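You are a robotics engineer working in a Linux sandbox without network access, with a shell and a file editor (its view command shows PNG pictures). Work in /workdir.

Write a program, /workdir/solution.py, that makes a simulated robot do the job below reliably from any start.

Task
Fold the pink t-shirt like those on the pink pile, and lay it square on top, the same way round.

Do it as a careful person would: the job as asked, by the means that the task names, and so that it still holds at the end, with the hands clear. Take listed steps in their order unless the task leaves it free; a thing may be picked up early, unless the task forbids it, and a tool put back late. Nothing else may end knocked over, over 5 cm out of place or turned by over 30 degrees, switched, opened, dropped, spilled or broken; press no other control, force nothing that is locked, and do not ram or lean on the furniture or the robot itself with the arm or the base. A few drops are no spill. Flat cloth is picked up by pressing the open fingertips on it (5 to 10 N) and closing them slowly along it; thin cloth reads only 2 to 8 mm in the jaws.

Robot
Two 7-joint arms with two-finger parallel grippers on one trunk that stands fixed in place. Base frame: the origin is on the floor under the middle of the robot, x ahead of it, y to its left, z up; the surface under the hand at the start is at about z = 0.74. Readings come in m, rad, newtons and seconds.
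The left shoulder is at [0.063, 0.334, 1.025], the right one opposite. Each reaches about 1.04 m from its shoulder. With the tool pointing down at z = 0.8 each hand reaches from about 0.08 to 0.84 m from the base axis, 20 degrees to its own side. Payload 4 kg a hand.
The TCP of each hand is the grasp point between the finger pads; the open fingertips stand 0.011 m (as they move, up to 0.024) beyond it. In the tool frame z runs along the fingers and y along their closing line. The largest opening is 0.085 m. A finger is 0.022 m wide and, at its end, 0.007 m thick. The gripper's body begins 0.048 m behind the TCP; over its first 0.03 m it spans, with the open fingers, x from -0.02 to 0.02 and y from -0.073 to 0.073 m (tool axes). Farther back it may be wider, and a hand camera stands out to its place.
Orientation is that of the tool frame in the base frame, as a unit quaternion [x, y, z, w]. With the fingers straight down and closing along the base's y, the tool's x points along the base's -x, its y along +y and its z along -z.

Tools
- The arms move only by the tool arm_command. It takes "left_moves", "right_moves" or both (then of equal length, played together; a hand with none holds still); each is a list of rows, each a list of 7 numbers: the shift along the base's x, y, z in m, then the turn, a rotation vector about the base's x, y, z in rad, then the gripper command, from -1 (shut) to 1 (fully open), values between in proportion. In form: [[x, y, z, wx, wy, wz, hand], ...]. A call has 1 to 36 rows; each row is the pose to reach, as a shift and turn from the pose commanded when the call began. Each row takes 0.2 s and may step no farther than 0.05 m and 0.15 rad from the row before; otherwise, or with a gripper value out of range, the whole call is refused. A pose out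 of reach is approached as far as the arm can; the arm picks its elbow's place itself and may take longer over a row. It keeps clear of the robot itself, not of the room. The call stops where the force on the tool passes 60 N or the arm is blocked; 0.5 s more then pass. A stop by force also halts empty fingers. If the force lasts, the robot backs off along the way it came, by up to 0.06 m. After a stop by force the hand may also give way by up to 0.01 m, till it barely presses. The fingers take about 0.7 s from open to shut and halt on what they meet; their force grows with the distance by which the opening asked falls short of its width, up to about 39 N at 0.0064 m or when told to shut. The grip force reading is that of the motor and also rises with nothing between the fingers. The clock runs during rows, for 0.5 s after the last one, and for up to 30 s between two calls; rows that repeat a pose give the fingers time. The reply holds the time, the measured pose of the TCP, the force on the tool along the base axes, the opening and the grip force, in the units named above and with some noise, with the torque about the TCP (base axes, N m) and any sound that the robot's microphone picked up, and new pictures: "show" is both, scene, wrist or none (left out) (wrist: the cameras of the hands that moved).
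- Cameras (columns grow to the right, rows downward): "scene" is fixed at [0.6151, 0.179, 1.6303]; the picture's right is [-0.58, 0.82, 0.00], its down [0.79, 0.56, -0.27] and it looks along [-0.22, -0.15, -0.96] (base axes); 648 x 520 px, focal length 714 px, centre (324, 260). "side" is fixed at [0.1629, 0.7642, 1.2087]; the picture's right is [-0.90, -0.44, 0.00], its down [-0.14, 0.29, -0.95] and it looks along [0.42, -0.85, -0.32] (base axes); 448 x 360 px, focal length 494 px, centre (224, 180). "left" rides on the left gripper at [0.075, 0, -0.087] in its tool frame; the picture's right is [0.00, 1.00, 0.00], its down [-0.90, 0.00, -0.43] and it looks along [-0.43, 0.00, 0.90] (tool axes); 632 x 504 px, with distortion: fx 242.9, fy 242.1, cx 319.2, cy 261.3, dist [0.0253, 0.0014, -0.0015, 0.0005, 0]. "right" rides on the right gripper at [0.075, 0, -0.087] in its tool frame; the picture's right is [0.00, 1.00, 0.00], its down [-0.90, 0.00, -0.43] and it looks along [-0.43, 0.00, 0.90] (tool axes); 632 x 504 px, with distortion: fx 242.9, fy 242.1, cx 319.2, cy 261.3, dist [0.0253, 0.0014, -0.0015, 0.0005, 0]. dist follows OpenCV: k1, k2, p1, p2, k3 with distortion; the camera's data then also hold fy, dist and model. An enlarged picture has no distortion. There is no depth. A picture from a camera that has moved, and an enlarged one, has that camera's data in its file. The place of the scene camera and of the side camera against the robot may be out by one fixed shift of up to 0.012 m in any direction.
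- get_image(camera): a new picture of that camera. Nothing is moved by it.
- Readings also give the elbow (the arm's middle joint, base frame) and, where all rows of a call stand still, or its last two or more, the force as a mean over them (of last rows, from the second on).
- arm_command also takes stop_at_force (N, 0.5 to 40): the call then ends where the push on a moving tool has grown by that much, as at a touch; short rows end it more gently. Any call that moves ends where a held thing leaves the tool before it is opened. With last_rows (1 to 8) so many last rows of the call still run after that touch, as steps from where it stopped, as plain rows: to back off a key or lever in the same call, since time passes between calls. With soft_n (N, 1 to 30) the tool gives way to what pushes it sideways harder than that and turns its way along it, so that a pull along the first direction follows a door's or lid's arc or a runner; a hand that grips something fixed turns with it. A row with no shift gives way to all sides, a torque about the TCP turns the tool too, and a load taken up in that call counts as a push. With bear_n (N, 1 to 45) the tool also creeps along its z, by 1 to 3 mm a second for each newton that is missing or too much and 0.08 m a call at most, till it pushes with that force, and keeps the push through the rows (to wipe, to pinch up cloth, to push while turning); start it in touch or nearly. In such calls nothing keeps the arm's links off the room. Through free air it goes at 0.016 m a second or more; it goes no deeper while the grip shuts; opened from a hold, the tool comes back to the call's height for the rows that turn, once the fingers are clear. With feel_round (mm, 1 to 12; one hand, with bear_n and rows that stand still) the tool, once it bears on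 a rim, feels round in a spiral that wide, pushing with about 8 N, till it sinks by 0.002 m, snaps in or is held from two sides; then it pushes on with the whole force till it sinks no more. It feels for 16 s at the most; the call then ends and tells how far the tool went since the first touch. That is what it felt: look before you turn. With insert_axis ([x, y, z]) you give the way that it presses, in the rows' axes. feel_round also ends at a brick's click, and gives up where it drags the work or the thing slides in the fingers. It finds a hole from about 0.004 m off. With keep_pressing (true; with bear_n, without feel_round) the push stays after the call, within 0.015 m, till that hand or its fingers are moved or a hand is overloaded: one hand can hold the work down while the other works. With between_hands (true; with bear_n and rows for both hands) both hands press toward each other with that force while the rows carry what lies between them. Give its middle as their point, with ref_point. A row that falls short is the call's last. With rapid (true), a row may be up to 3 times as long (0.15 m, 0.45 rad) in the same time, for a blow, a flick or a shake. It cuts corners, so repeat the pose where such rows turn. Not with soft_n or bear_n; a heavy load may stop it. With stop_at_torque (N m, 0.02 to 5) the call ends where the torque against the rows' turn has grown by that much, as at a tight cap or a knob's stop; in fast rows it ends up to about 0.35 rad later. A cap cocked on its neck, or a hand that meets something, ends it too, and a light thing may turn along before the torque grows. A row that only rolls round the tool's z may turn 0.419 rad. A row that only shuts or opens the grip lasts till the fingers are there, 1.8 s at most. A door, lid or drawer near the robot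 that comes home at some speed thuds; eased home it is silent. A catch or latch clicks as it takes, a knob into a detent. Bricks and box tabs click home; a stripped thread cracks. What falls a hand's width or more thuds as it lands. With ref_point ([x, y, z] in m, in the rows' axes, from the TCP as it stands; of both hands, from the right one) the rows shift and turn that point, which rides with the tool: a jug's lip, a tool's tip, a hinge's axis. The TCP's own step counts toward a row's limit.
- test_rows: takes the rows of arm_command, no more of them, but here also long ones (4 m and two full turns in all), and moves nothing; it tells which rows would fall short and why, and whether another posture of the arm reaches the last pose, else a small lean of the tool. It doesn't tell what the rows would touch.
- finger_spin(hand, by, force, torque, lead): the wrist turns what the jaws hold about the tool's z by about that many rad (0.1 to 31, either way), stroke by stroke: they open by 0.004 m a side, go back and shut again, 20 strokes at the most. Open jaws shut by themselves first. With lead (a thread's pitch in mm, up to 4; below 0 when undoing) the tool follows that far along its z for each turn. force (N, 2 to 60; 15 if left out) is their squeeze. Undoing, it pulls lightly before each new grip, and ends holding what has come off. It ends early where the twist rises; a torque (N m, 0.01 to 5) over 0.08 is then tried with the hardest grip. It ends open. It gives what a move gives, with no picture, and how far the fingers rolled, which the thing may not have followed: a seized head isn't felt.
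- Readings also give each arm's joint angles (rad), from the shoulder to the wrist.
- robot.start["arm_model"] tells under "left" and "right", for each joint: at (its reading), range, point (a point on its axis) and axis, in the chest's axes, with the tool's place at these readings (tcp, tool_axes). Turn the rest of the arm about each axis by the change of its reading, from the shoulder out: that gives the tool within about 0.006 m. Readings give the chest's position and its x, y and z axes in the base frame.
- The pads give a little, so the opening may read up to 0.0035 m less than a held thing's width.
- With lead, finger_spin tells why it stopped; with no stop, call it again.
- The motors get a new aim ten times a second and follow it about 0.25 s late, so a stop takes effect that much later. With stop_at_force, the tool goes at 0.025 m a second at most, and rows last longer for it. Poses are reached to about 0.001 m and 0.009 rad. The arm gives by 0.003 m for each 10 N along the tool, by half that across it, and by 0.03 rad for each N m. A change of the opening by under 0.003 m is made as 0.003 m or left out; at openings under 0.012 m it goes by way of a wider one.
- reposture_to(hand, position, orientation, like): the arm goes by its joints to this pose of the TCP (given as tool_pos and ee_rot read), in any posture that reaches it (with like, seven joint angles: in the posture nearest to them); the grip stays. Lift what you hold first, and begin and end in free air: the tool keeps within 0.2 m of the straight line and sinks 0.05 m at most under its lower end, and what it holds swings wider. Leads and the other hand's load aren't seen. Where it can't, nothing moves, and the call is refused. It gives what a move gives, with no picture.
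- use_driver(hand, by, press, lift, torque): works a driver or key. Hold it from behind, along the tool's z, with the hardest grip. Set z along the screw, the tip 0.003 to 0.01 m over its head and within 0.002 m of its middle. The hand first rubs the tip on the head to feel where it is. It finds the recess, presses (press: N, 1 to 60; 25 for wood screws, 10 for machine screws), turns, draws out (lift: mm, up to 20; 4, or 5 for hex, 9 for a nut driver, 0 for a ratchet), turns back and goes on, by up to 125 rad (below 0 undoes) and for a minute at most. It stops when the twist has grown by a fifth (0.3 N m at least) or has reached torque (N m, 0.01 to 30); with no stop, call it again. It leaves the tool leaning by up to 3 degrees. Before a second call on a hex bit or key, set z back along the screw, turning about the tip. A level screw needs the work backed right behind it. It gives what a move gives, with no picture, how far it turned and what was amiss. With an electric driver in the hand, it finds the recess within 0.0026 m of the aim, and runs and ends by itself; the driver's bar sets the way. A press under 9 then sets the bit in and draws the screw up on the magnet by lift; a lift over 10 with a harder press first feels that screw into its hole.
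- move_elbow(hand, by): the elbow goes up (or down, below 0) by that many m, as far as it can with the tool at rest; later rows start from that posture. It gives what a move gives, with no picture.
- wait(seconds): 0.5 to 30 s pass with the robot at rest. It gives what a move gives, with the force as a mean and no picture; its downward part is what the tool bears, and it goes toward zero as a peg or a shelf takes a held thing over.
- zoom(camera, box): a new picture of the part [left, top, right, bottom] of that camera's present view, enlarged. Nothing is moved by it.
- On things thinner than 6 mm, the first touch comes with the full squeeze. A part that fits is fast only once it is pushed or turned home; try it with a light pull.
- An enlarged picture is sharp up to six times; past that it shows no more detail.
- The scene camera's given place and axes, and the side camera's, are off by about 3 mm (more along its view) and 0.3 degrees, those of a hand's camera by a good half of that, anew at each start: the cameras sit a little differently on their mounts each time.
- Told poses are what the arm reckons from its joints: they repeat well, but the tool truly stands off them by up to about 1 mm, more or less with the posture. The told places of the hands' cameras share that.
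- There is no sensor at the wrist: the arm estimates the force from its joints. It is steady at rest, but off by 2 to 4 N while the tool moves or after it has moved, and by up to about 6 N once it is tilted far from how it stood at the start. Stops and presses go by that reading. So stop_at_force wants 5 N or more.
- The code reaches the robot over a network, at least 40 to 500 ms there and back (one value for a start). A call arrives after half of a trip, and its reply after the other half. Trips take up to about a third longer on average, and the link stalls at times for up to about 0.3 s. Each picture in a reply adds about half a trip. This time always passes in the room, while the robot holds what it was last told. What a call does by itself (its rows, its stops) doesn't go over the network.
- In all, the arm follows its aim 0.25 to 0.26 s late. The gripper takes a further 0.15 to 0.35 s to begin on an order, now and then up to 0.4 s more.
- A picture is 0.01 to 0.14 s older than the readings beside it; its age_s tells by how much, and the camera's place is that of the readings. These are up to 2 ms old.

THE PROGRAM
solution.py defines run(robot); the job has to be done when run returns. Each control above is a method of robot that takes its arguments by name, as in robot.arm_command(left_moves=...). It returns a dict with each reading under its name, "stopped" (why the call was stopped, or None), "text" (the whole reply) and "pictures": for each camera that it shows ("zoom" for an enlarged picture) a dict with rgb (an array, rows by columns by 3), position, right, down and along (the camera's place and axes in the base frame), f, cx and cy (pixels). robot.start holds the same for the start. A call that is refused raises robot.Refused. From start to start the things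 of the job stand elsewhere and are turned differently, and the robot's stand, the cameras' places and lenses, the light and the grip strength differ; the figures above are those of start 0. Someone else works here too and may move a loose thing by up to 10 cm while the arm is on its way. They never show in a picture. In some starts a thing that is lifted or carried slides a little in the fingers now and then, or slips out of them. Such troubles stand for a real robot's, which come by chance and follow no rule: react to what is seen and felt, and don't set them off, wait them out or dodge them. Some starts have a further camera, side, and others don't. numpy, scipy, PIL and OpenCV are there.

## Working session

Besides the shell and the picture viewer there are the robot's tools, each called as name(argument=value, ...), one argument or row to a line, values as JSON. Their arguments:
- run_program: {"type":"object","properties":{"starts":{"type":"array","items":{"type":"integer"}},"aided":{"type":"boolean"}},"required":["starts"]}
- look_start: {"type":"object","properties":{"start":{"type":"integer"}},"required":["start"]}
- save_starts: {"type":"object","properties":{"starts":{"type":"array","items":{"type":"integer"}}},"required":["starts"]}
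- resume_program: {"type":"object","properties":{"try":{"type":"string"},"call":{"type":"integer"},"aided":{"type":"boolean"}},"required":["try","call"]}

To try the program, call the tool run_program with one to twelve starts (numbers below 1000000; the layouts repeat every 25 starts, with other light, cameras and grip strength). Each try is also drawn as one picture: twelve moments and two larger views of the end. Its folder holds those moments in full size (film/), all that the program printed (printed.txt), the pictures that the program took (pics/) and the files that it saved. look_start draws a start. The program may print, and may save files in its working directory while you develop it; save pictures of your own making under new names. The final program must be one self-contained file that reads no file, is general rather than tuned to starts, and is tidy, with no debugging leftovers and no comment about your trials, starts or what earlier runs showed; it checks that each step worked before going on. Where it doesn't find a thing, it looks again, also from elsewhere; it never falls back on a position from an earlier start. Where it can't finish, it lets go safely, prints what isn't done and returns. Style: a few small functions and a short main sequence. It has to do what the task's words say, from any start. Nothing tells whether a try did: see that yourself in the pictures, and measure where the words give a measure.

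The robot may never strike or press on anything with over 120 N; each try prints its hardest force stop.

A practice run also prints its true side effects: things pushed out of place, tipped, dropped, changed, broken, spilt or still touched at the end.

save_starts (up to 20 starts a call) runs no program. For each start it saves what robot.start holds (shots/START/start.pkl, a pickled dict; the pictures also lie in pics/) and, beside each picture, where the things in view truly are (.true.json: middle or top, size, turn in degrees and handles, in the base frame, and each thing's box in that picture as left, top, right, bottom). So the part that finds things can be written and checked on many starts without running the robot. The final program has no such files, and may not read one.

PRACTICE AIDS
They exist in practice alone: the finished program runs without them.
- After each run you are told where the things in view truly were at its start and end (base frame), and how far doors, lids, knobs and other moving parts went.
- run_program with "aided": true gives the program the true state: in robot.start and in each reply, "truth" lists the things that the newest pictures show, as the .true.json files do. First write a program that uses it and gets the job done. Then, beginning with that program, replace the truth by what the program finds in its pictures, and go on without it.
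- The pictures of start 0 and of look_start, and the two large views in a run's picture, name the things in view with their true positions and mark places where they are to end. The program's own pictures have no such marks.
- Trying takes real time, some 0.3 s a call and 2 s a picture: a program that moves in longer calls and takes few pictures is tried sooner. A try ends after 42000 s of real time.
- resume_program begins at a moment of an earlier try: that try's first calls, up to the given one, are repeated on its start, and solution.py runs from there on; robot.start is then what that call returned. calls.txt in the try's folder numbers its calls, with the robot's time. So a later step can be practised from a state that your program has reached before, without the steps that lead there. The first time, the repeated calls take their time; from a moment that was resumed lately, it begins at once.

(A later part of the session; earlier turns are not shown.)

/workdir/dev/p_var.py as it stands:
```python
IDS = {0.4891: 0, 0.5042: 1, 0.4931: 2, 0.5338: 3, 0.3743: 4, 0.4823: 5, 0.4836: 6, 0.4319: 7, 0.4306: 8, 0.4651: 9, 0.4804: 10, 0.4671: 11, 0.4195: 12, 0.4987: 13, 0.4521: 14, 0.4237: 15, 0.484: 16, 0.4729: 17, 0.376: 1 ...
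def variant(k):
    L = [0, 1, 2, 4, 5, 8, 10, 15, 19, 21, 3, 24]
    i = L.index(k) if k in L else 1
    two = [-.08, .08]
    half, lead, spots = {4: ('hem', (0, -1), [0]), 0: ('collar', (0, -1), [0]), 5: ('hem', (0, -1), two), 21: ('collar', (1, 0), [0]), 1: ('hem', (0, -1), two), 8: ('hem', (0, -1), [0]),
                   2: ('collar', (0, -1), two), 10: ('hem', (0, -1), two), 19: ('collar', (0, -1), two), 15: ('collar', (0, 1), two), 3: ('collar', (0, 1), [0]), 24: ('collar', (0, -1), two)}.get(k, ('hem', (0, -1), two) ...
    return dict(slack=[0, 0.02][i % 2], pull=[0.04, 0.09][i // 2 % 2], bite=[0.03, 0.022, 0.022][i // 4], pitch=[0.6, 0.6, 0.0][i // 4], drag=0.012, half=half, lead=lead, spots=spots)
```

View /workdir/runs/006_start5/film.png

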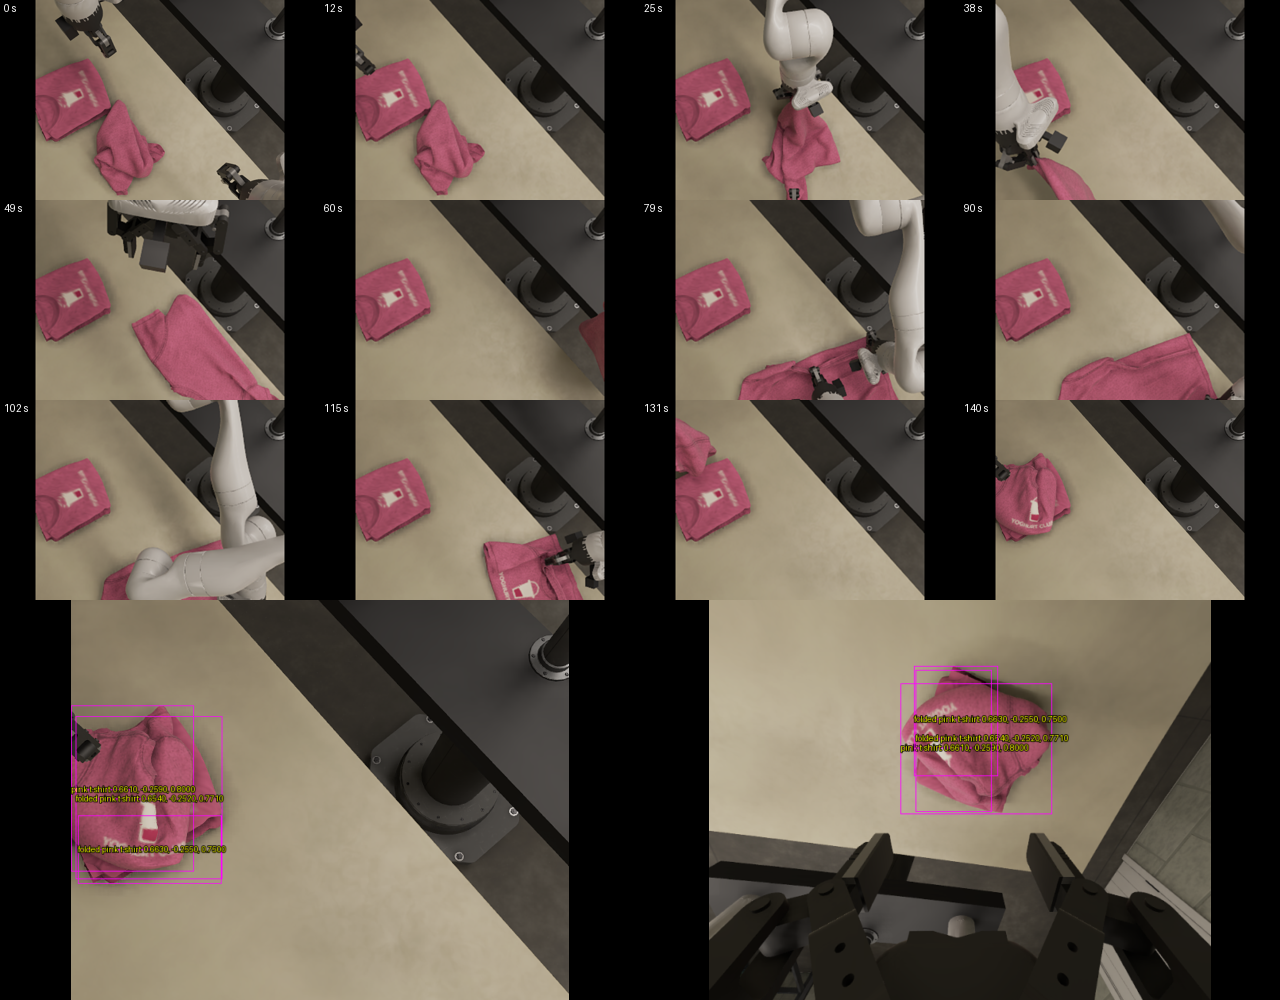

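```bash
cd /workdir && wc -l dev/p_*.py && cat dev/build.sh && cat dev/p_head.py dev/p_task.py
```

```text
   30 dev/p_debug.py
   72 dev/p_head.py
  195 dev/p_motion.py
  334 dev/p_task.py
    8 dev/p_var.py
  211 dev/p_vision.py
  850 total
cd /workdir; cat dev/p_head.py dev/p_vision.py dev/p_motion.py dev/p_task.py dev/p_debug.py dev/p_var.py > solution.py
"""Shake out the pink t-shirt, fold it like those on the pile and lay it on top."""
import cv2
import numpy as np
from scipy import ndimage, optimize
from scipy.spatial.transform import Rotation

HANDS = ('left', 'right')
OTHER = {'left': 'right', 'right': 'left'}
SIDE = {'left': 1.0, 'right': -1.0}
SHOULDER = {h: np.array([0.063, 0.334 * SIDE[h], 1.025]) for h in HANDS}
UPPER_ARM, FOREARM, WRIST_TO_TCP = 0.421, 0.315, 0.31
OPEN, PINCH = 0.085, 0.04
TABLE = 0.74
UP = np.array([0.0, 0.0, 1.0])

# The top view's grid in the base frame.
CELL, ORIGIN, GRID = 0.002, np.array([0.1, -1.1]), (520, 1050)

# Half of the t-shirt's outline: across from its middle, and up from its collar.
PATTERN = np.array([(0, -0.019), (0.03, -0.014), (0.0575, 0), (0.067, -0.01), (0.15, -0.047), (0.21, -0.088),
                    (0.269, -0.136), (0.209, -0.2245), (0.168, -0.205), (0.165, -0.475), (0, -0.475)])
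FOLDED = np.array([0.205, 0.232])


class Setback(Exception):
    """A step did not work out; the job goes on from a fresh look."""


def unit(v):
    return np.asarray(v, float) / (np.linalg.norm(v) + 1e-12)


def heading(a):
    return np.array([np.cos(a), np.sin(a)])


def angle(v):
    return np.arctan2(v[1], v[0])


def wrap(a, period=2 * np.pi):
    return (a + period / 2) % period - period / 2


def placed(frame, points):
    """Points given across and along a frame (x, y, heading), in the base frame."""
    along = heading(frame[2])
    return frame[:2] + np.asarray(points, float) @ np.array([[along[1], -along[0]], along])


def within(frame, points):
    along = heading(frame[2])
    return (np.asarray(points, float) - frame[:2]) @ np.array([[along[1], -along[0]], along]).T


def both_halves(half):
    return np.vstack([half[::-1] * [-1, 1], half])


def spaced(corners, step):
    """Points along a chain of straight lines, and the normals to their left."""
    points, normals = [], []
    for a, b in zip(corners[:-1], corners[1:]):
        count = int(round(np.linalg.norm(b - a) / step))
        points += [a + (b - a) * (k + 0.5) / count for k in range(count)]
        normals += [heading(angle(b - a) + np.pi / 2)] * count
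    return np.array(points), np.array(normals)


def rectangle(size):
    return np.array([(-1, 1), (1, 1), (1, -1), (-1, -1), (-1, 1)]) * size / 2


# ---------------------------------------------------------------- the job

OUTLINE = both_halves(PATTERN)
LENGTH = -PATTERN[-1, 1]
PARTS = {'top': PATTERN[:5], 'sleeve': PATTERN[4:9], 'flank': PATTERN[8:10], 'hem': PATTERN[9:]}
SLEEVE_TIP, HEM_CORNER = PATTERN[6], PATTERN[9]
TRAIL = 1.7


def views_of(target, height=0.5):
    """A view pose for each hand, on its own side of the target."""
    for apart in np.arange(0.1, 0.5, 0.04):
        poses = {hand: view_pose(hand, target + (0, SIDE[hand] * apart), height) for hand in HANDS}
        if gaps_between(*(arm_shape(hand, pose)[1] for hand, pose in poses.items()))[0, 0] > 0.06:
            break
    return poses


def nearer_hand(point):
    return min(HANDS, key=lambda hand: distance(hand, point))


def share(one, other):
    """Which hands take two points with the least stretch."""
    return min((HANDS, HANDS[::-1]), key=lambda hands: distance(hands[0], one) ** 4 + distance(hands[1], other) ** 4)


def strain(hand, point, easy=0.68):
    far = distance(hand, point)
    return 10 * (np.maximum(0, far - easy) ** 2 + np.maximum(0, 0.36 - far) ** 2)


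def direction(frame, way):
    return unit(placed(frame, way) - frame[:2])


def turned(vector, by):
    return np.linalg.norm(vector) * heading(angle(vector) + by)


class Job:
    def __init__(self, robot):
        self.arms = Arms(robot)
        self.pile = self.table = self.view = self.shirt = None

    def survey(self):
        """Find the table, the pile and the t-shirt."""
        pictures = self.arms.pictures({h: view_pose(h, np.array([0.47, 0.3 * SIDE[h]]), 0.52) for h in HANDS})
        pictures += self.arms.pictures({h: view_pose(h, np.array([0.75, 0.35 * SIDE[h]]), 0.52) for h in HANDS})
        self.table = find_table(pictures)
        rough = find_folded(View(pictures, TABLE + 0.03))[0]
        self.pile = np.array([*rough, TABLE + 0.03])
        hand = nearer_hand(rough)
        close = self.arms.pictures({OTHER[hand]: rest_pose(OTHER[hand]), hand: view_pose(hand, rough[:2], 0.3)})[1]
        aside = max(pictures, key=lambda p: from_above(p, TABLE)[1][polygon(placed(rough, rectangle(FOLDED)))].min()
                    * min(0.25, np.linalg.norm((p['position'] - close['position'])[:2])))
        top = height_of_print([close, aside], rough)
        self.pile = np.array([*find_folded(View([close], top))[0], top])
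        heap = cells_of(largest(View(pictures, pile=self.pile).cloth)).mean(axis=0)
        self.view = View(self.arms.pictures({'left': view_pose('left', heap, 0.4), 'right': rest_pose('right')})[:1],
                         pile=self.pile)
        self.shirt = largest(self.view.cloth)
        log('pile', self.pile, 'table', cells_of(self.table).min(axis=0), cells_of(self.table).max(axis=0))

    def look(self, target, height=0.5, z=TABLE + 0.005):
        """Look at the t-shirt from above, and again from elsewhere while part of it is out of sight."""
        pictures = self.arms.pictures(views_of(target, height))
        for _ in range(3):
            self.view = View(pictures, z, self.pile)
            self.shirt = largest(self.view.cloth)
            near_pile = polygon(placed(self.pile, rectangle(FOLDED + 0.16)))
            cut = self.shirt & ndimage.binary_dilation(~self.view.seen, iterations=2) & ~near_pile
            if not cut.any():
                break
            pictures += self.arms.pictures(views_of(cells_of(largest(cut)).mean(axis=0), height))
        if area(self.shirt) < 0.005:
            raise Setback('the t-shirt is not in sight')

    def room(self):
        """For each cell, the distance to the table's edge or to the pile."""
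        return depth_in(self.table & ~polygon(placed(self.pile, rectangle(FOLDED + 0.04))))

    def middle_of_work(self):
        """The free place on the table that is most convenient for both hands."""
        spots = np.array([(x, y) for x in np.arange(0.5, 0.7, 0.02) for y in np.arange(-0.4, 0.45, 0.02)])
        cost = 10 * np.maximum(0, 0.25 - lookup(self.room(), spots)) + np.linalg.norm(spots - (0.55, 0.05), axis=1)
        return spots[np.argmin(cost)]

    def hold(self, points, turn=0.0, lean=(0, 0)):
        """Poses that hold the cloth at these points, the hands turned by an angle from how they stand."""
        return choose({hand: hold_options(hand, point, self.arms.pose[hand][3] + turn, lean)
                       for hand, point in points.items()})

    def hang_and_lay(self, ends, way, turn, hanging, drag=0.07, level=TABLE, speed=0.35):
        """Lift the cloth till it hangs, turn it, and draw it down along a heading till the hands are at their ends."""
        arms = self.arms
        now, final = np.mean([arms.pose[hand][:3] for hand in ends], axis=0), np.mean(list(ends.values()), axis=0)
        begin, top = final - heading(way) * (hanging + drag), level + hanging + 0.03

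        def at(middle, z, part=1.0):
            return self.hold({hand: np.array([*(middle + turned(end - final, turn * (part - 1))), z])
                              for hand, end in ends.items()}, turn * part)

        rising = [at(now[:2] + (begin - now[:2]) * part ** 2, now[2] + (top + 0.03 - now[2]) * min(1, 1.4 * part), part)
                  for part in (0.3, 0.65, 1)]
        laying = [at(begin + (final - begin) * part, level + (top - level) * height + 0.012)
                  for part, height in ((0.25, 0.76), (0.6, 0.36), (0.9, 0.04), (1, 0))]
        arms.carry(*rising, speed=speed, pause=1)
        arms.carry(*laying)
        arms.release(ends)

    def trail(self, middle, turn):
        """Hang the t-shirt from the left hand and trail it, so that its lowest point lies free for the right hand."""
        arms, way, begin = self.arms, heading(TRAIL), middle + (0.05, -0.15)
        arms.carry({'left': shifted(arms.pose['left'], 0.1 * UP)},
                   self.hold({'left': np.array([*begin, TABLE + 0.55])}, turn), speed=0.4)
        end = np.array([*(begin + 0.58 * way), TABLE + 0.13])
        arms.carry({**self.hold({'left': end}), 'right': view_pose('right', begin + 0.15 * way, 0.4)})
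        strip = largest(View([arms.robot.get_image(camera='right')['pictures']['right']], pile=self.pile).cloth)
        if area(strip) < 0.003:
            raise Setback('the end of the hanging t-shirt is not in sight')
        cells = cells_of(strip)
        tip = cells[np.argmin(cells @ way)]
        inward = unit(cells[np.linalg.norm(cells - tip, axis=1) < 0.04].mean(axis=0) - tip)
        log('far end', tip, inward)
        arms.pinch({'right': choose({'right': pinch_options('right', tip + 0.02 * inward, angle(inward)),
                                     'left': [(0, arms.pose['left'])]})['right']})

    def lay_across(self, middle):
        """Draw the cloth out between both hands, short of taut, and lay it down toward the robot."""
        arms = self.arms
        line = (arms.pose['left'] - arms.pose['right'])[:3]
        gap = min(np.linalg.norm(line), 0.47)
        points = {h: np.array([middle[0] + 0.1, middle[1] + SIDE[h] * gap / 2, TABLE + 0.3]) for h in HANDS}
        arms.carry({h: shifted(arms.pose[h], 0.06 * UP) for h in HANDS},
                   self.hold(points, wrap(np.pi / 2 - angle(line))), speed=0.35)
        if gap < 0.46:
            taut = not arms.move({h: shifted(arms.pose[h], (0, SIDE[h] * (0.47 - gap) / 2, 0)) for h in HANDS},
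                                 speed=0.05, stop_at_force=6)
            gap = np.linalg.norm((arms.pose['left'] - arms.pose['right'])[:3]) - 0.03 * taut
        log('gap', gap)
        near = max(0.38, cells_of(self.table)[:, 0].min() + 0.06)
        self.hang_and_lay({h: np.array([near, middle[1] + SIDE[h] * gap / 2]) for h in HANDS}, np.pi, 0, 0.3, 0.08)
        self.look(middle)

    def shake_out(self, tip, way):
        """Lay the t-shirt down by an end and the end farthest from it, which spreads much of it."""
        arms, middle = self.arms, self.middle_of_work()
        turn = np.clip(wrap(TRAIL + 1.05 - way), -1, 1)
        log('middle', middle, 'tip', tip, way, turn)
        arms.move({'right': rest_pose('right')}, speed=0.5)
        arms.pinch(choose({'left': pinch_options('left', tip, way + np.pi / 2, then=turn)}))
        self.trail(middle, turn)
        self.lay_across(middle)

    def sleeve_tip(self, frame, side):
        out = direction(frame, (side, 0.15))
        return farthest(self.shirt, placed(frame, SLEEVE_TIP * (side, 1)), out, 0.07) - 0.022 * out

    def hem_corner(self, frame, side):
        out = direction(frame, (side, -1))
        return farthest(self.shirt, placed(frame, HEM_CORNER * (side, 1)), out, 0.14) - 0.024 * out

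    def hang_by_diagonal(self, frame):
        """Hang the t-shirt by a sleeve and the opposite corner of the hem, which lets a tucked collar fall out."""
        plans = []
        for side in (-1, 1):
            points = self.sleeve_tip(frame, side), self.hem_corner(frame, -side)
            plans.append(cheapest({hand: pinch_options(hand, point, frame[2] + np.pi / 2)
                                   for hand, point in zip(share(*points), points)}))
        self.arms.pinch(min(plans, key=lambda plan: plan[1])[0])
        self.lay_across(self.middle_of_work())

    def plan_flat(self, points, spots, lead, hanging):
        """The frame in which to lay the t-shirt, so that it has room and all is in reach, and the hands for its spots."""
        room, best = self.room(), (np.inf,)
        edge = np.vstack([spaced(OUTLINE, 0.04)[0], (0, -LENGTH / 2)])
        pairs = np.array([[(0.25 * side, -0.16), (0.16 * side, -0.455)] for side in (-1, 1)]
                         + [[(-0.085, along), (0.085, along)] for along in (-0.03, -0.45)])
        middles = np.array([(x, y) for x in np.arange(0.46, 0.73, 0.01) for y in np.arange(-0.4, 0.45, 0.02)])
        for way in np.radians(np.arange(0, 360, 10)):
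            frame = np.array([*(heading(way) * LENGTH / 2), way])
            ends = placed(frame, spots)
            left = np.argmax(ends[:, 1])
            cost = 30 * np.maximum(0, 0.015 - lookup(room, middles[:, None] + placed(frame, edge)).min(axis=1))
            cost += 2 * max(0, abs(wrap(way + np.pi - self.pile[2])) - 1.7)
            for line in (ends[left] - ends[1 - left], points[left] - points[1 - left]):
                cost += 2 * max(0, abs(wrap(angle(line) - np.pi / 2)) - 1.2)
            for hand, k in zip(HANDS, (left, 1 - left)):
                begins = middles + ends[k] - direction(frame, lead) * (hanging + V['pull'])
                cost += strain(hand, points[k]) + strain(hand, middles + ends[k]) + strain(hand, begins, 0.8)
                cost += 20 * np.maximum(0, 0.24 - begins[:, 0]) + 20 * np.maximum(0, distance(hand, begins) - 0.97)
            for one, other in placed(frame, pairs):
                cost += np.min([strain(a, middles + one) + strain(b, middles + other) for a, b in (HANDS, HANDS[::-1])], 0)
            if cost.min() < best[0]:
                best = cost.min(), frame + (*middles[np.argmin(cost)], 0), HANDS[::-1] if left else HANDS
        log('plan', *best)
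        return best[1:]

    def hang_by_side(self, frame, side):
        """Hang the t-shirt by a sleeve and the corner of the hem below it, and lay it flat on its front."""
        points = np.array([self.sleeve_tip(frame, side), self.hem_corner(frame, side)])
        then = -side if shows_front(self.view, frame) else side
        spots = np.array([(0.235, -0.14), (0.135 + V['slack'] * 0.3, -0.46 + V['slack'])]) * (then, 1)
        lead = unit([then * 0.954, -0.298])
        hanging = np.max((spots[0] - OUTLINE) @ lead)
        flat, hands = self.plan_flat(points, spots, lead, hanging)
        ends, points = dict(zip(hands, placed(flat, spots))), dict(zip(hands, points))
        turn = np.subtract(*(wrap(angle(at['left'] - at['right']) - np.pi / 2) for at in (ends, points)))
        log('side hang', side, then, 'turn', turn)
        self.arms.pinch(choose({h: pinch_options(h, points[h], frame[2] + np.pi / 2, then=turn) for h in HANDS}))
        self.hang_and_lay(ends, angle(direction(flat, lead)), turn, hanging, V['pull'])
        self.look(placed(flat, (0, -LENGTH / 2)))

    def spread(self):
        """Hang and lay the t-shirt, each time by the best ends that show, till it lies flat on its front."""
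        for _ in range(4):
            frame, error = fit_outline(self.shirt, OUTLINE, spill=1.0)
            top, sleeve, flank, hem = (np.array([matches(self.shirt, frame, (part * (side, 1))[::side])
                                                 for side in (-1, 1)]) for part in PARTS.values())
            log('state', frame, error, top, sleeve, flank, hem, shows_front(self.view, frame))
            if min(*top, *flank, *hem) > 0.7 and min(sleeve) > 0.5 and not shows_front(self.view, frame):
                return frame
            side = (-1, 1)[np.argmax(top + 2 * sleeve + flank + hem)]
            if min(top) > 0.7 and max(sleeve) > 0.7:
                armpit = placed(frame, PATTERN[8] * (side, 1))
                if np.linalg.norm(farthest(self.shirt, armpit, direction(frame, (side, -1)), 0.32) - armpit) > 0.21:
                    self.hang_by_side(frame, side)
                else:
                    self.shake_out(self.sleeve_tip(frame, side), angle(direction(frame, (side, 0))))
            elif min(hem) > 0.8 and min(flank) > 0.5 and min(sleeve) > 0.15:
                self.hang_by_diagonal(frame)
            else:
                room = self.room()
                tips = sorted(protrusions(self.shirt), key=lambda found: lookup(room, found[0][None])[0] < 0.025)
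                tip, way = tips[0]
                self.shake_out(tip - 0.016 * heading(way), way)
        raise Setback('the t-shirt would not lie flat')

    def fold(self, edges, crease, way, layers):
        """Take two points of an edge over the crease, a line through a point square to the direction of the fold."""
        bite, plans = V['bite'], []
        for hands in (HANDS, HANDS[::-1]):
            points = dict(zip(hands, edges))
            grips, cost = cheapest({h: pinch_options(h, p + (bite - PINCH / 2) * way, angle(way))
                                    for h, p in points.items()})
            ways = []
            for part, height in ((0.25, 0.5), (0.5, 0.75), (0.75, 0.55), (1, 0)):
                options = {}
                for hand, point in points.items():
                    free = (crease - point) @ way - bite
                    end = point + way * (2 * free + bite - V['drag'] - 0.0015 * layers)
                    spot = [*(grips[hand][:2] + (end - grips[hand][:2]) * part),
                            TABLE + max(height * free, 0.012 + 0.003 * layers)]
                    options[hand] = hold_options(hand, spot, grips[hand][3], -way * V['pitch'] * part)
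                poses, more = cheapest(options)
                ways, cost = ways + [poses], cost + more / 4
            plans.append((cost, grips, ways))
        cost, grips, ways = min(plans, key=lambda plan: plan[0])
        log('fold costs', np.array([p[0] for p in plans]), *grips.values(), *ways[-1].values())
        self.arms.pinch(grips)
        self.arms.carry(*ways, speed=0.15)
        self.arms.release()

    def fold_side(self, frame, side, width):
        out = placed(frame, (side, 0)) - frame[:2]
        along = heading(frame[2])
        cuff = farthest(self.shirt, placed(frame, (side * 0.25, -0.16)), out, 0.13)
        sleeve = edge_near(self.shirt, cuff - 0.025 * along, out)
        hem = edge_near(self.shirt, placed(frame, (side * 0.125, -LENGTH)), -along)
        corner = edge_near(self.shirt, hem + 0.04 * out + 0.022 * along, out)
        log('side', side, within(frame, [cuff, sleeve, hem, corner]))
        self.fold([sleeve, corner], placed(frame, (side * width, 0)), -out, 2)
        self.look(placed(frame, (0, -LENGTH / 2)))

    def fold_half(self, frame):
        along = heading(frame[2])
        if V['half'] == 'collar':
            edges = [edge_near(self.shirt, placed(frame, (side * 0.085, -0.02)), along) for side in (-1, 1)]
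            self.fold(edges, placed(frame, (0, -LENGTH / 2)), -along, 6)
            self.look(placed(frame, (0, -0.75 * LENGTH)), 0.35, TABLE + 0.012)
        else:
            edges = [edge_near(self.shirt, placed(frame, (side * 0.085, -LENGTH)), -along) for side in (-1, 1)]
            self.fold(edges, placed(frame, (0, -LENGTH / 2 - 0.004)), along, 6)
            self.look(placed(frame, (0, -0.25 * LENGTH)), 0.35, TABLE + 0.012)

    def stack(self, way, flip):
        """Hang the folded t-shirt by an edge and lay it on the pile."""
        packet, size = box_around(self.shirt)
        quarters = np.round(wrap(way - packet[2]) / (np.pi / 2))
        packet[2], size = packet[2] + quarters * np.pi / 2, size[::-1] if quarters % 2 else size
        log('packet', packet, size)
        lead, mirror = np.array(V['lead'], float), np.array([-1 if flip else 1, 1])
        out, depth = direction(packet, lead), np.abs(lead) @ size
        spots = np.array([lead * size / 2 + across * lead[::-1] for across in V['spots']])
        edges = [edge_near(self.shirt, placed(packet, spot), out) for spot in spots]
        hands = share(*placed(self.pile, spots * mirror)) if len(spots) == 2 else [nearer_hand(self.pile)]
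        final = angle(direction(self.pile, lead * mirror))
        turn = wrap(final - angle(out) - np.pi * flip)
        ends = {h: placed(self.pile, (within(packet, edge) - 0.025 * lead) * mirror) for h, edge in zip(hands, edges)}
        self.arms.move({h: rest_pose(h) for h in HANDS if h not in hands} or self.arms.pose, speed=0.5)
        self.arms.pinch(choose({h: pinch_options(h, edge - 0.012 * out, angle(out),
                                                 then=turn - azimuth(h, ends[h]) + azimuth(h, edge))
                                for h, edge in zip(hands, edges)}))
        self.hang_and_lay(ends, final, turn, depth - 0.025, 0.04, self.pile[3] + 0.01, 0.22)
        hand = nearer_hand(self.pile)
        self.arms.pictures({OTHER[hand]: rest_pose(OTHER[hand]), hand: view_pose(hand, self.pile[:2], 0.33)})


def body_frame(mask, frame, half=0.13):
    """The frame of a flat t-shirt, refined on its collar and hem."""
    depth = depth_in(mask)
    parts = [spaced(both_halves(PATTERN[:4]), 0.006), spaced(np.array([(half, -LENGTH), (-half, -LENGTH)]), 0.012)]
    points, normals = (np.vstack(p) for p in zip(*parts))
    return optimize.minimize(
        lambda f: np.minimum(misfit(depth, placed(f, points), placed(f, normals) - f[:2]), 0.02).mean(), frame,
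        method='Nelder-Mead', options={'initial_simplex': frame + np.vstack([np.zeros(3), np.diag([0.01, 0.01, 0.03])])}).x


def run(robot):
    job = Job(robot)
    try:
        job.survey()
        frame = job.spread()
        first = min((-1, 1), key=lambda side: np.linalg.norm(placed(frame, (side, 0)) - job.pile[:2]))
        job.fold_side(frame, first, 0.105)
        frame = body_frame(job.shirt, frame, 0.09)
        job.fold_side(frame, -first, 0.105)
        frame = body_frame(job.shirt, frame, 0.09)
        job.fold_half(frame)
        job.stack(*((frame[2] + np.pi, False) if V['half'] == 'collar' else (frame[2], True)))
    except Setback as setback:
        print('not done:', setback)
```

```bash
cd /workdir && cat dev/p_motion.py dev/p_debug.py dev/p_var.py
```

```text
# ---------------------------------------------------------------- moving
# A pose is x, y, z of the shut fingertips, the heading of the hand's camera, the lean of the fingers toward
# x and y, and the opening.

TIP = 0.0245


def rotation(pose):
    return (Rotation.from_rotvec(pose[..., [5, 4, 3]] * (1, -1, 0)) * Rotation.from_rotvec(pose[..., 3:4] * UP)
            * Rotation.from_quat([1, 0, 0, 0]))


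def tcp(pose):
    return pose[:3] - TIP * rotation(pose).apply(UP)


def shifted(pose, by=(0, 0, 0), opening=None):
    return np.array([*(pose[:3] + by), *pose[3:6], pose[6] if opening is None else opening])


def azimuth(hand, point):
    return angle(np.asarray(point[:2]) - SHOULDER[hand][:2])


def distance(hand, point):
    return np.linalg.norm(np.asarray(point)[..., :2] - SHOULDER[hand][:2], axis=-1)


def arm_shape(hand, poses):
    """For each pose, the reach that is left (below zero if out of reach) and balls that enclose the arm, elbow up."""
    poses = np.atleast_2d(poses)
    x, y, z = np.moveaxis(rotation(poses).as_matrix(), 2, 0)
    tip, shoulder = poses[:, :3], SHOULDER[hand]
    wrist = tip - (TIP + WRIST_TO_TCP) * z
    span = np.linalg.norm(wrist - shoulder, axis=1)
    rise = np.arcsin((wrist - shoulder)[:, 2] / span) + np.arccos(
        np.clip((UPPER_ARM ** 2 + span ** 2 - FOREARM ** 2) / (2 * UPPER_ARM * span), -1, 1))
    elbow = shoulder + UPPER_ARM * np.c_[(heading(angle((wrist - shoulder).T)) * np.cos(rise)).T, np.sin(rise)]
    bend = np.arccos(np.clip(np.sum((wrist - elbow) * z, axis=1) / FOREARM, -1, 1))
    balls = [(tip - 0.03 * z, 0.02 + poses[:, 6] / 2), (tip - 0.11 * z + 0.075 * x, 0.035),
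             (tip - 0.2 * z + 0.05 * x, 0.045)]
    balls += [(tip - 0.09 * z + side * y, 0.035) for side in (-0.035, 0.035)]
    balls += [(tip - back * z, 0.05) for back in (0.15, 0.21, 0.27)]
    balls += [(p, 0.052) for p in (*np.linspace(wrist, elbow, 6), *np.linspace(elbow, shoulder, 6)[1:4])]
    return (np.min([0.72 - span, span - 0.25, (1.95 - bend) * 0.3], axis=0),
            np.stack([np.c_[middle, np.broadcast_to(radius, len(poses))] for middle, radius in balls], axis=1))


def gaps_between(left, right):
    """The clearance of each shape of one arm from each shape of the other."""
    left, right = left[:, None, :, None], right[None, :, None, :]
    return np.min(np.linalg.norm(left[..., :3] - right[..., :3], axis=-1) - left[..., 3] - right[..., 3], axis=(2, 3))


def cheapest(options):
    """Of the (cost, pose) options of each hand, the best that are in reach and keep the arms apart, and their cost."""
    short = {}
    for hand, listed in options.items():
        costs, poses = map(np.array, zip(*listed))
        slack, balls = arm_shape(hand, poses)
        costs = costs + 200 * np.maximum(0, 0.008 - slack)
        best = np.argsort(costs)[:60]
        short[hand] = costs[best], poses[best], balls[best]
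    if len(short) == 1:
        return {hand: short[hand][1][0]}, short[hand][0][0]
    left, right = short['left'], short['right']
    total = left[0][:, None] + right[0] + 60 * np.maximum(0, 0.035 - gaps_between(left[2], right[2]))
    i, j = np.unravel_index(np.argmin(total), total.shape)
    return {'left': left[1][i], 'right': right[1][j]}, total[i, j]


def choose(options):
    return cheapest(options)[0]


def pinch_options(hand, point, closing, z=TABLE, opening=PINCH, then=0.0):
    """Poses with both fingertips on the surface, leaving the wrist room for a turn; askew or leaning ones cost."""
    options = []
    for turn in np.arange(-1.5, 1.51, 0.15):
        for flip in (0, np.pi, -np.pi):
            roll = wrap(closing + np.pi / 2 + turn - azimuth(hand, point), np.pi) + flip
            yaw, most = azimuth(hand, point) + roll, max(abs(roll), abs(roll + then))
            for lean in np.arange(-0.4, 0.95, 0.1) if most < 2.45 else ():
                back = 0.011 * np.cos(lean) * np.clip(lean / 0.3, -1, 1)
                pose = [*(point + back * heading(yaw)), z + 0.011 * abs(np.sin(lean)), yaw, *(lean * heading(yaw))]
                options.append((abs(turn) + 0.6 * abs(lean) + 0.1 * most, np.array([*pose, opening])))
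    return options


def hold_options(hand, point, yaw, lean=(0, 0), opening=0.0):
    """Poses with the fingertips at a point; departing from the lean that is asked for costs."""
    out = heading(azimuth(hand, point))
    yaw = azimuth(hand, point) + np.clip(yaw - azimuth(hand, point), -2.5, 2.5)
    return [(np.hypot(more, aside), np.array([*point, yaw, *(lean + more * out - aside * np.array([0, SIDE[hand]])),
                                              opening]))
            for more in np.arange(-0.5, 1.7, 0.1) for aside in (0, 0.2, 0.4)]


def view_pose(hand, target, height=0.5):
    """A pose from which the hand's camera has the target in the middle of what the fingers leave free."""
    out = heading(azimuth(hand, target))
    for lean in np.arange(0, 1.0, 0.05):
        eye = np.array([0.075 * np.cos(lean) - 0.11 * np.sin(lean), height + 0.075 * np.sin(lean) + 0.11 * np.cos(lean)])
        ahead = eye[0] + eye[1] * (np.tan(lean - 0.57) + np.tan(lean + 0.37)) / 2
        pose = np.array([*(target[:2] - out * ahead), TABLE + height, angle(out), *(lean * out), OPEN])
        if arm_shape(hand, pose)[0][0] > 0.01:
            break
    return pose


def rest_pose(hand):
    return np.array([0.38, 0.58 * SIDE[hand], 1.12, 0.6 * SIDE[hand], 0, 0, OPEN])


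class Arms:
    """Both arms, moved through poses in the base frame."""

    def __init__(self, robot):
        self.robot, self.reply = robot, robot.start
        self.pose = {hand: self.measured(hand, self.reply[hand + '_grip_width']) for hand in HANDS}

    def measured(self, hand, opening):
        turn = Rotation.from_quat(self.reply[hand + '_ee_rot'])
        z = turn.apply(UP)
        lean = unit(z[:2]) * np.arccos(np.clip(-z[2], -1, 1))
        yaw = angle((Rotation.from_rotvec([-lean[1], lean[0], 0]) * turn).apply([1, 0, 0]))
        tip = self.reply[hand + '_tool_pos'] + TIP * z
        unwound = azimuth(hand, tip) - SIDE[hand] * self.reply[hand + '_joint angles'][6]
        return np.array([*tip, unwound + wrap(yaw - unwound), *lean, opening])

    def holds(self, hand):
        return self.pose[hand][6] == 0 and self.reply[hand + '_grip_width'] > 0.0008

    def play(self, rows, **options):
        """One call through a pose per row; tells whether it ran to its end."""
        moves = {}
        for hand, poses in rows.items():
            start, back = tcp(self.pose[hand]), rotation(self.pose[hand]).inv()
            moves[hand + '_moves'] = [np.r_[tcp(p) - start, (rotation(p) * back).as_rotvec(),
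                                            np.clip(2 * p[6] / OPEN - 1, -1, 1)].tolist() for p in poses]
        self.reply = self.robot.arm_command(**moves, **options)
        for hand, poses in rows.items():
            reached = self.measured(hand, poses[-1][6])
            astray = np.linalg.norm(reached[:3] - poses[-1][:3]) > 0.005
            self.pose[hand] = reached if astray or self.reply['stopped'] or 'bear_n' in options else poses[-1]
        return not self.reply['stopped']

    def move(self, *ways, speed=0.22, pause=0, **options):
        """Through way points, each a pose for one hand or both, at about that speed."""
        rapid = speed > 0.23
        last = {hand: self.pose[hand] for way in ways for hand in way}
        rows = {hand: [] for hand in last}
        for way in ways:
            goal = {**last, **way}
            count = max(max(np.linalg.norm((goal[h] - last[h])[:3]) / (0.2 * speed),
                            (abs(goal[h][3] - last[h][3]) + np.linalg.norm((goal[h] - last[h])[4:6]))
                            / (0.25 if rapid else 0.14), 1) for h in last)
            for hand in last:
                rows[hand] += list(np.linspace(last[hand], goal[hand], int(np.ceil(count)) + 1)[1:])
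            last = goal
        for hand in last:
            rows[hand] += [last[hand]] * pause
        if rapid:
            options['rapid'] = True
        return all(self.play({hand: poses[first:first + 36] for hand, poses in rows.items()}, **options)
                   for first in range(0, len(rows[hand]), 36))

    def carry(self, *ways, **options):
        """Move with cloth in the fingers, and check that it stayed there."""
        holding = [hand for hand in HANDS if self.pose[hand][6] == 0]
        if not self.move(*ways, **options) or not all(map(self.holds, holding)):
            raise Setback('the t-shirt slipped or caught on the way')

    def pinch(self, poses):
        """Press the open fingertips on the cloth and close them along it."""
        self.move({hand: shifted(pose, 0.08 * UP) for hand, pose in poses.items()}, speed=0.5)
        if not self.move(*({hand: shifted(pose, height * UP) for hand, pose in poses.items()}
                           for height in (0.03, 0.006))):
            raise Setback('a hand met something on its way down')
        self.play({hand: [self.pose[hand]] * 2 + [shifted(self.pose[hand], opening=0)] for hand in poses}, bear_n=7)
        if not all(map(self.holds, poses)):
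            raise Setback('the fingers closed on nothing')

    def release(self, hands=HANDS, opening=0.035):
        """Open the fingers and draw them out along their length."""
        opened = {hand: shifted(self.pose[hand], opening=opening) for hand in hands}
        self.move(opened)
        self.move(choose({hand: hold_options(hand, pose[:3] + 0.04 * (UP - rotation(pose).apply(UP)), pose[3],
                                             pose[4:6], opening) for hand, pose in opened.items()}))

    def pictures(self, poses):
        self.move(poses, speed=0.5)
        return [self.robot.get_image(camera=hand)['pictures'][hand] for hand in poses]


import time as _time
_T0 = _time.time()
def log(*a):
    with open('log.txt', 'a') as f:
        print(*[np.round(x, 3).tolist() if isinstance(x, (np.ndarray, float, np.floating)) else x for x in a], file=f)
class _Spy:
    def __init__(s, r): s.r, s.start, s.Refused, s.n = r, r.start, r.Refused, 0
    def __getattr__(s, name):
        def call(**kw):
            m = kw.get('left_moves') or kw.get('right_moves')
            if m and len(m) > 5 and m[-1][6] == -1 and s.n > 25 and not hasattr(s.r, 'npic'): kw['show'] = 'scene'
            R = getattr(s.r, name)(**kw); s.n += 1
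            if name == 'arm_command':
                rows = len(kw.get('left_moves') or kw.get('right_moves'))
                log(f"#{s.n} t={R['clock']:.1f} real={_time.time()-_T0:.0f} rows={rows}", *[k for k in kw if 'moves' not in k],
                    *[f"| {h[0]}:{R[h+'_tool_pos']} F{R[h+'_force']} w{R[h+'_grip_width']} e{np.round(R[h+'_elbow'],2).tolist()} q7 {R[h+'_joint angles'][6]}" for h in HANDS if h + '_moves' in kw],
                    'STOP ' + R['stopped'][:130] if R['stopped'] else '', *['NOTE ' + l[:200] for l in R['text'].split('\n') if 'reach' in l or 'sound' in l or 'short' in l or 'slip' in l or 'slid' in l])
            else:
                log(f"#{s.n} {name} {kw}")
                for t in R.get('truth') or []:
                    log('   truth', *([t['own_corners'], t['neck'], t['lies_open'], t['top_z'], t['corners']] if 'own_corners' in t else [t['centre'], t['yaw']]))
            return R
        return call
_run = run
def run(robot):
    global V
    k = IDS.get(robot.start['left_tool_pos'][0], 0)
    V = variant(k); log('variant', k, V)
    _run(_Spy(robot))
IDS = {0.4891: 0, 0.5042: 1, 0.4931: 2, 0.5338: 3, 0.3743: 4, 0.4823: 5, 0.4836: 6, 0.4319: 7, 0.4306: 8, 0.4651: 9, 0.4804: 10, 0.4671: 11, 0.4195: 12, 0.4987: 13, 0.4521: 14, 0.4237: 15, 0.484: 16, 0.4729: 17, 0.376: 18, 0.4659: 19, 0.4941: 20, 0.5335: 21, 0.4379: 22, 0.5295: 23, 0.4133: 24, 0.4922: 25, 0.5061: 26}
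def variant(k):
    L = [0, 1, 2, 4, 5, 8, 10, 15, 19, 21, 3, 24]
    i = L.index(k) if k in L else 1
    two = [-.08, .08]
    half, lead, spots = {4: ('hem', (0, -1), [0]), 0: ('collar', (0, -1), [0]), 5: ('hem', (0, -1), two), 21: ('collar', (1, 0), [0]), 1: ('hem', (0, -1), two), 8: ('hem', (0, -1), [0]),
                   2: ('collar', (0, -1), two), 10: ('hem', (0, -1), two), 19: ('collar', (0, -1), two), 15: ('collar', (0, 1), two), 3: ('collar', (0, 1), [0]), 24: ('collar', (0, -1), two)}.get(k, ('hem', (0, -1), two))
    return dict(slack=[0, 0.02][i % 2], pull=[0.04, 0.09][i // 2 % 2], bite=[0.03, 0.022, 0.022][i // 4], pitch=[0.6, 0.6, 0.0][i // 4], drag=0.012, half=half, lead=lead, spots=spots)
```

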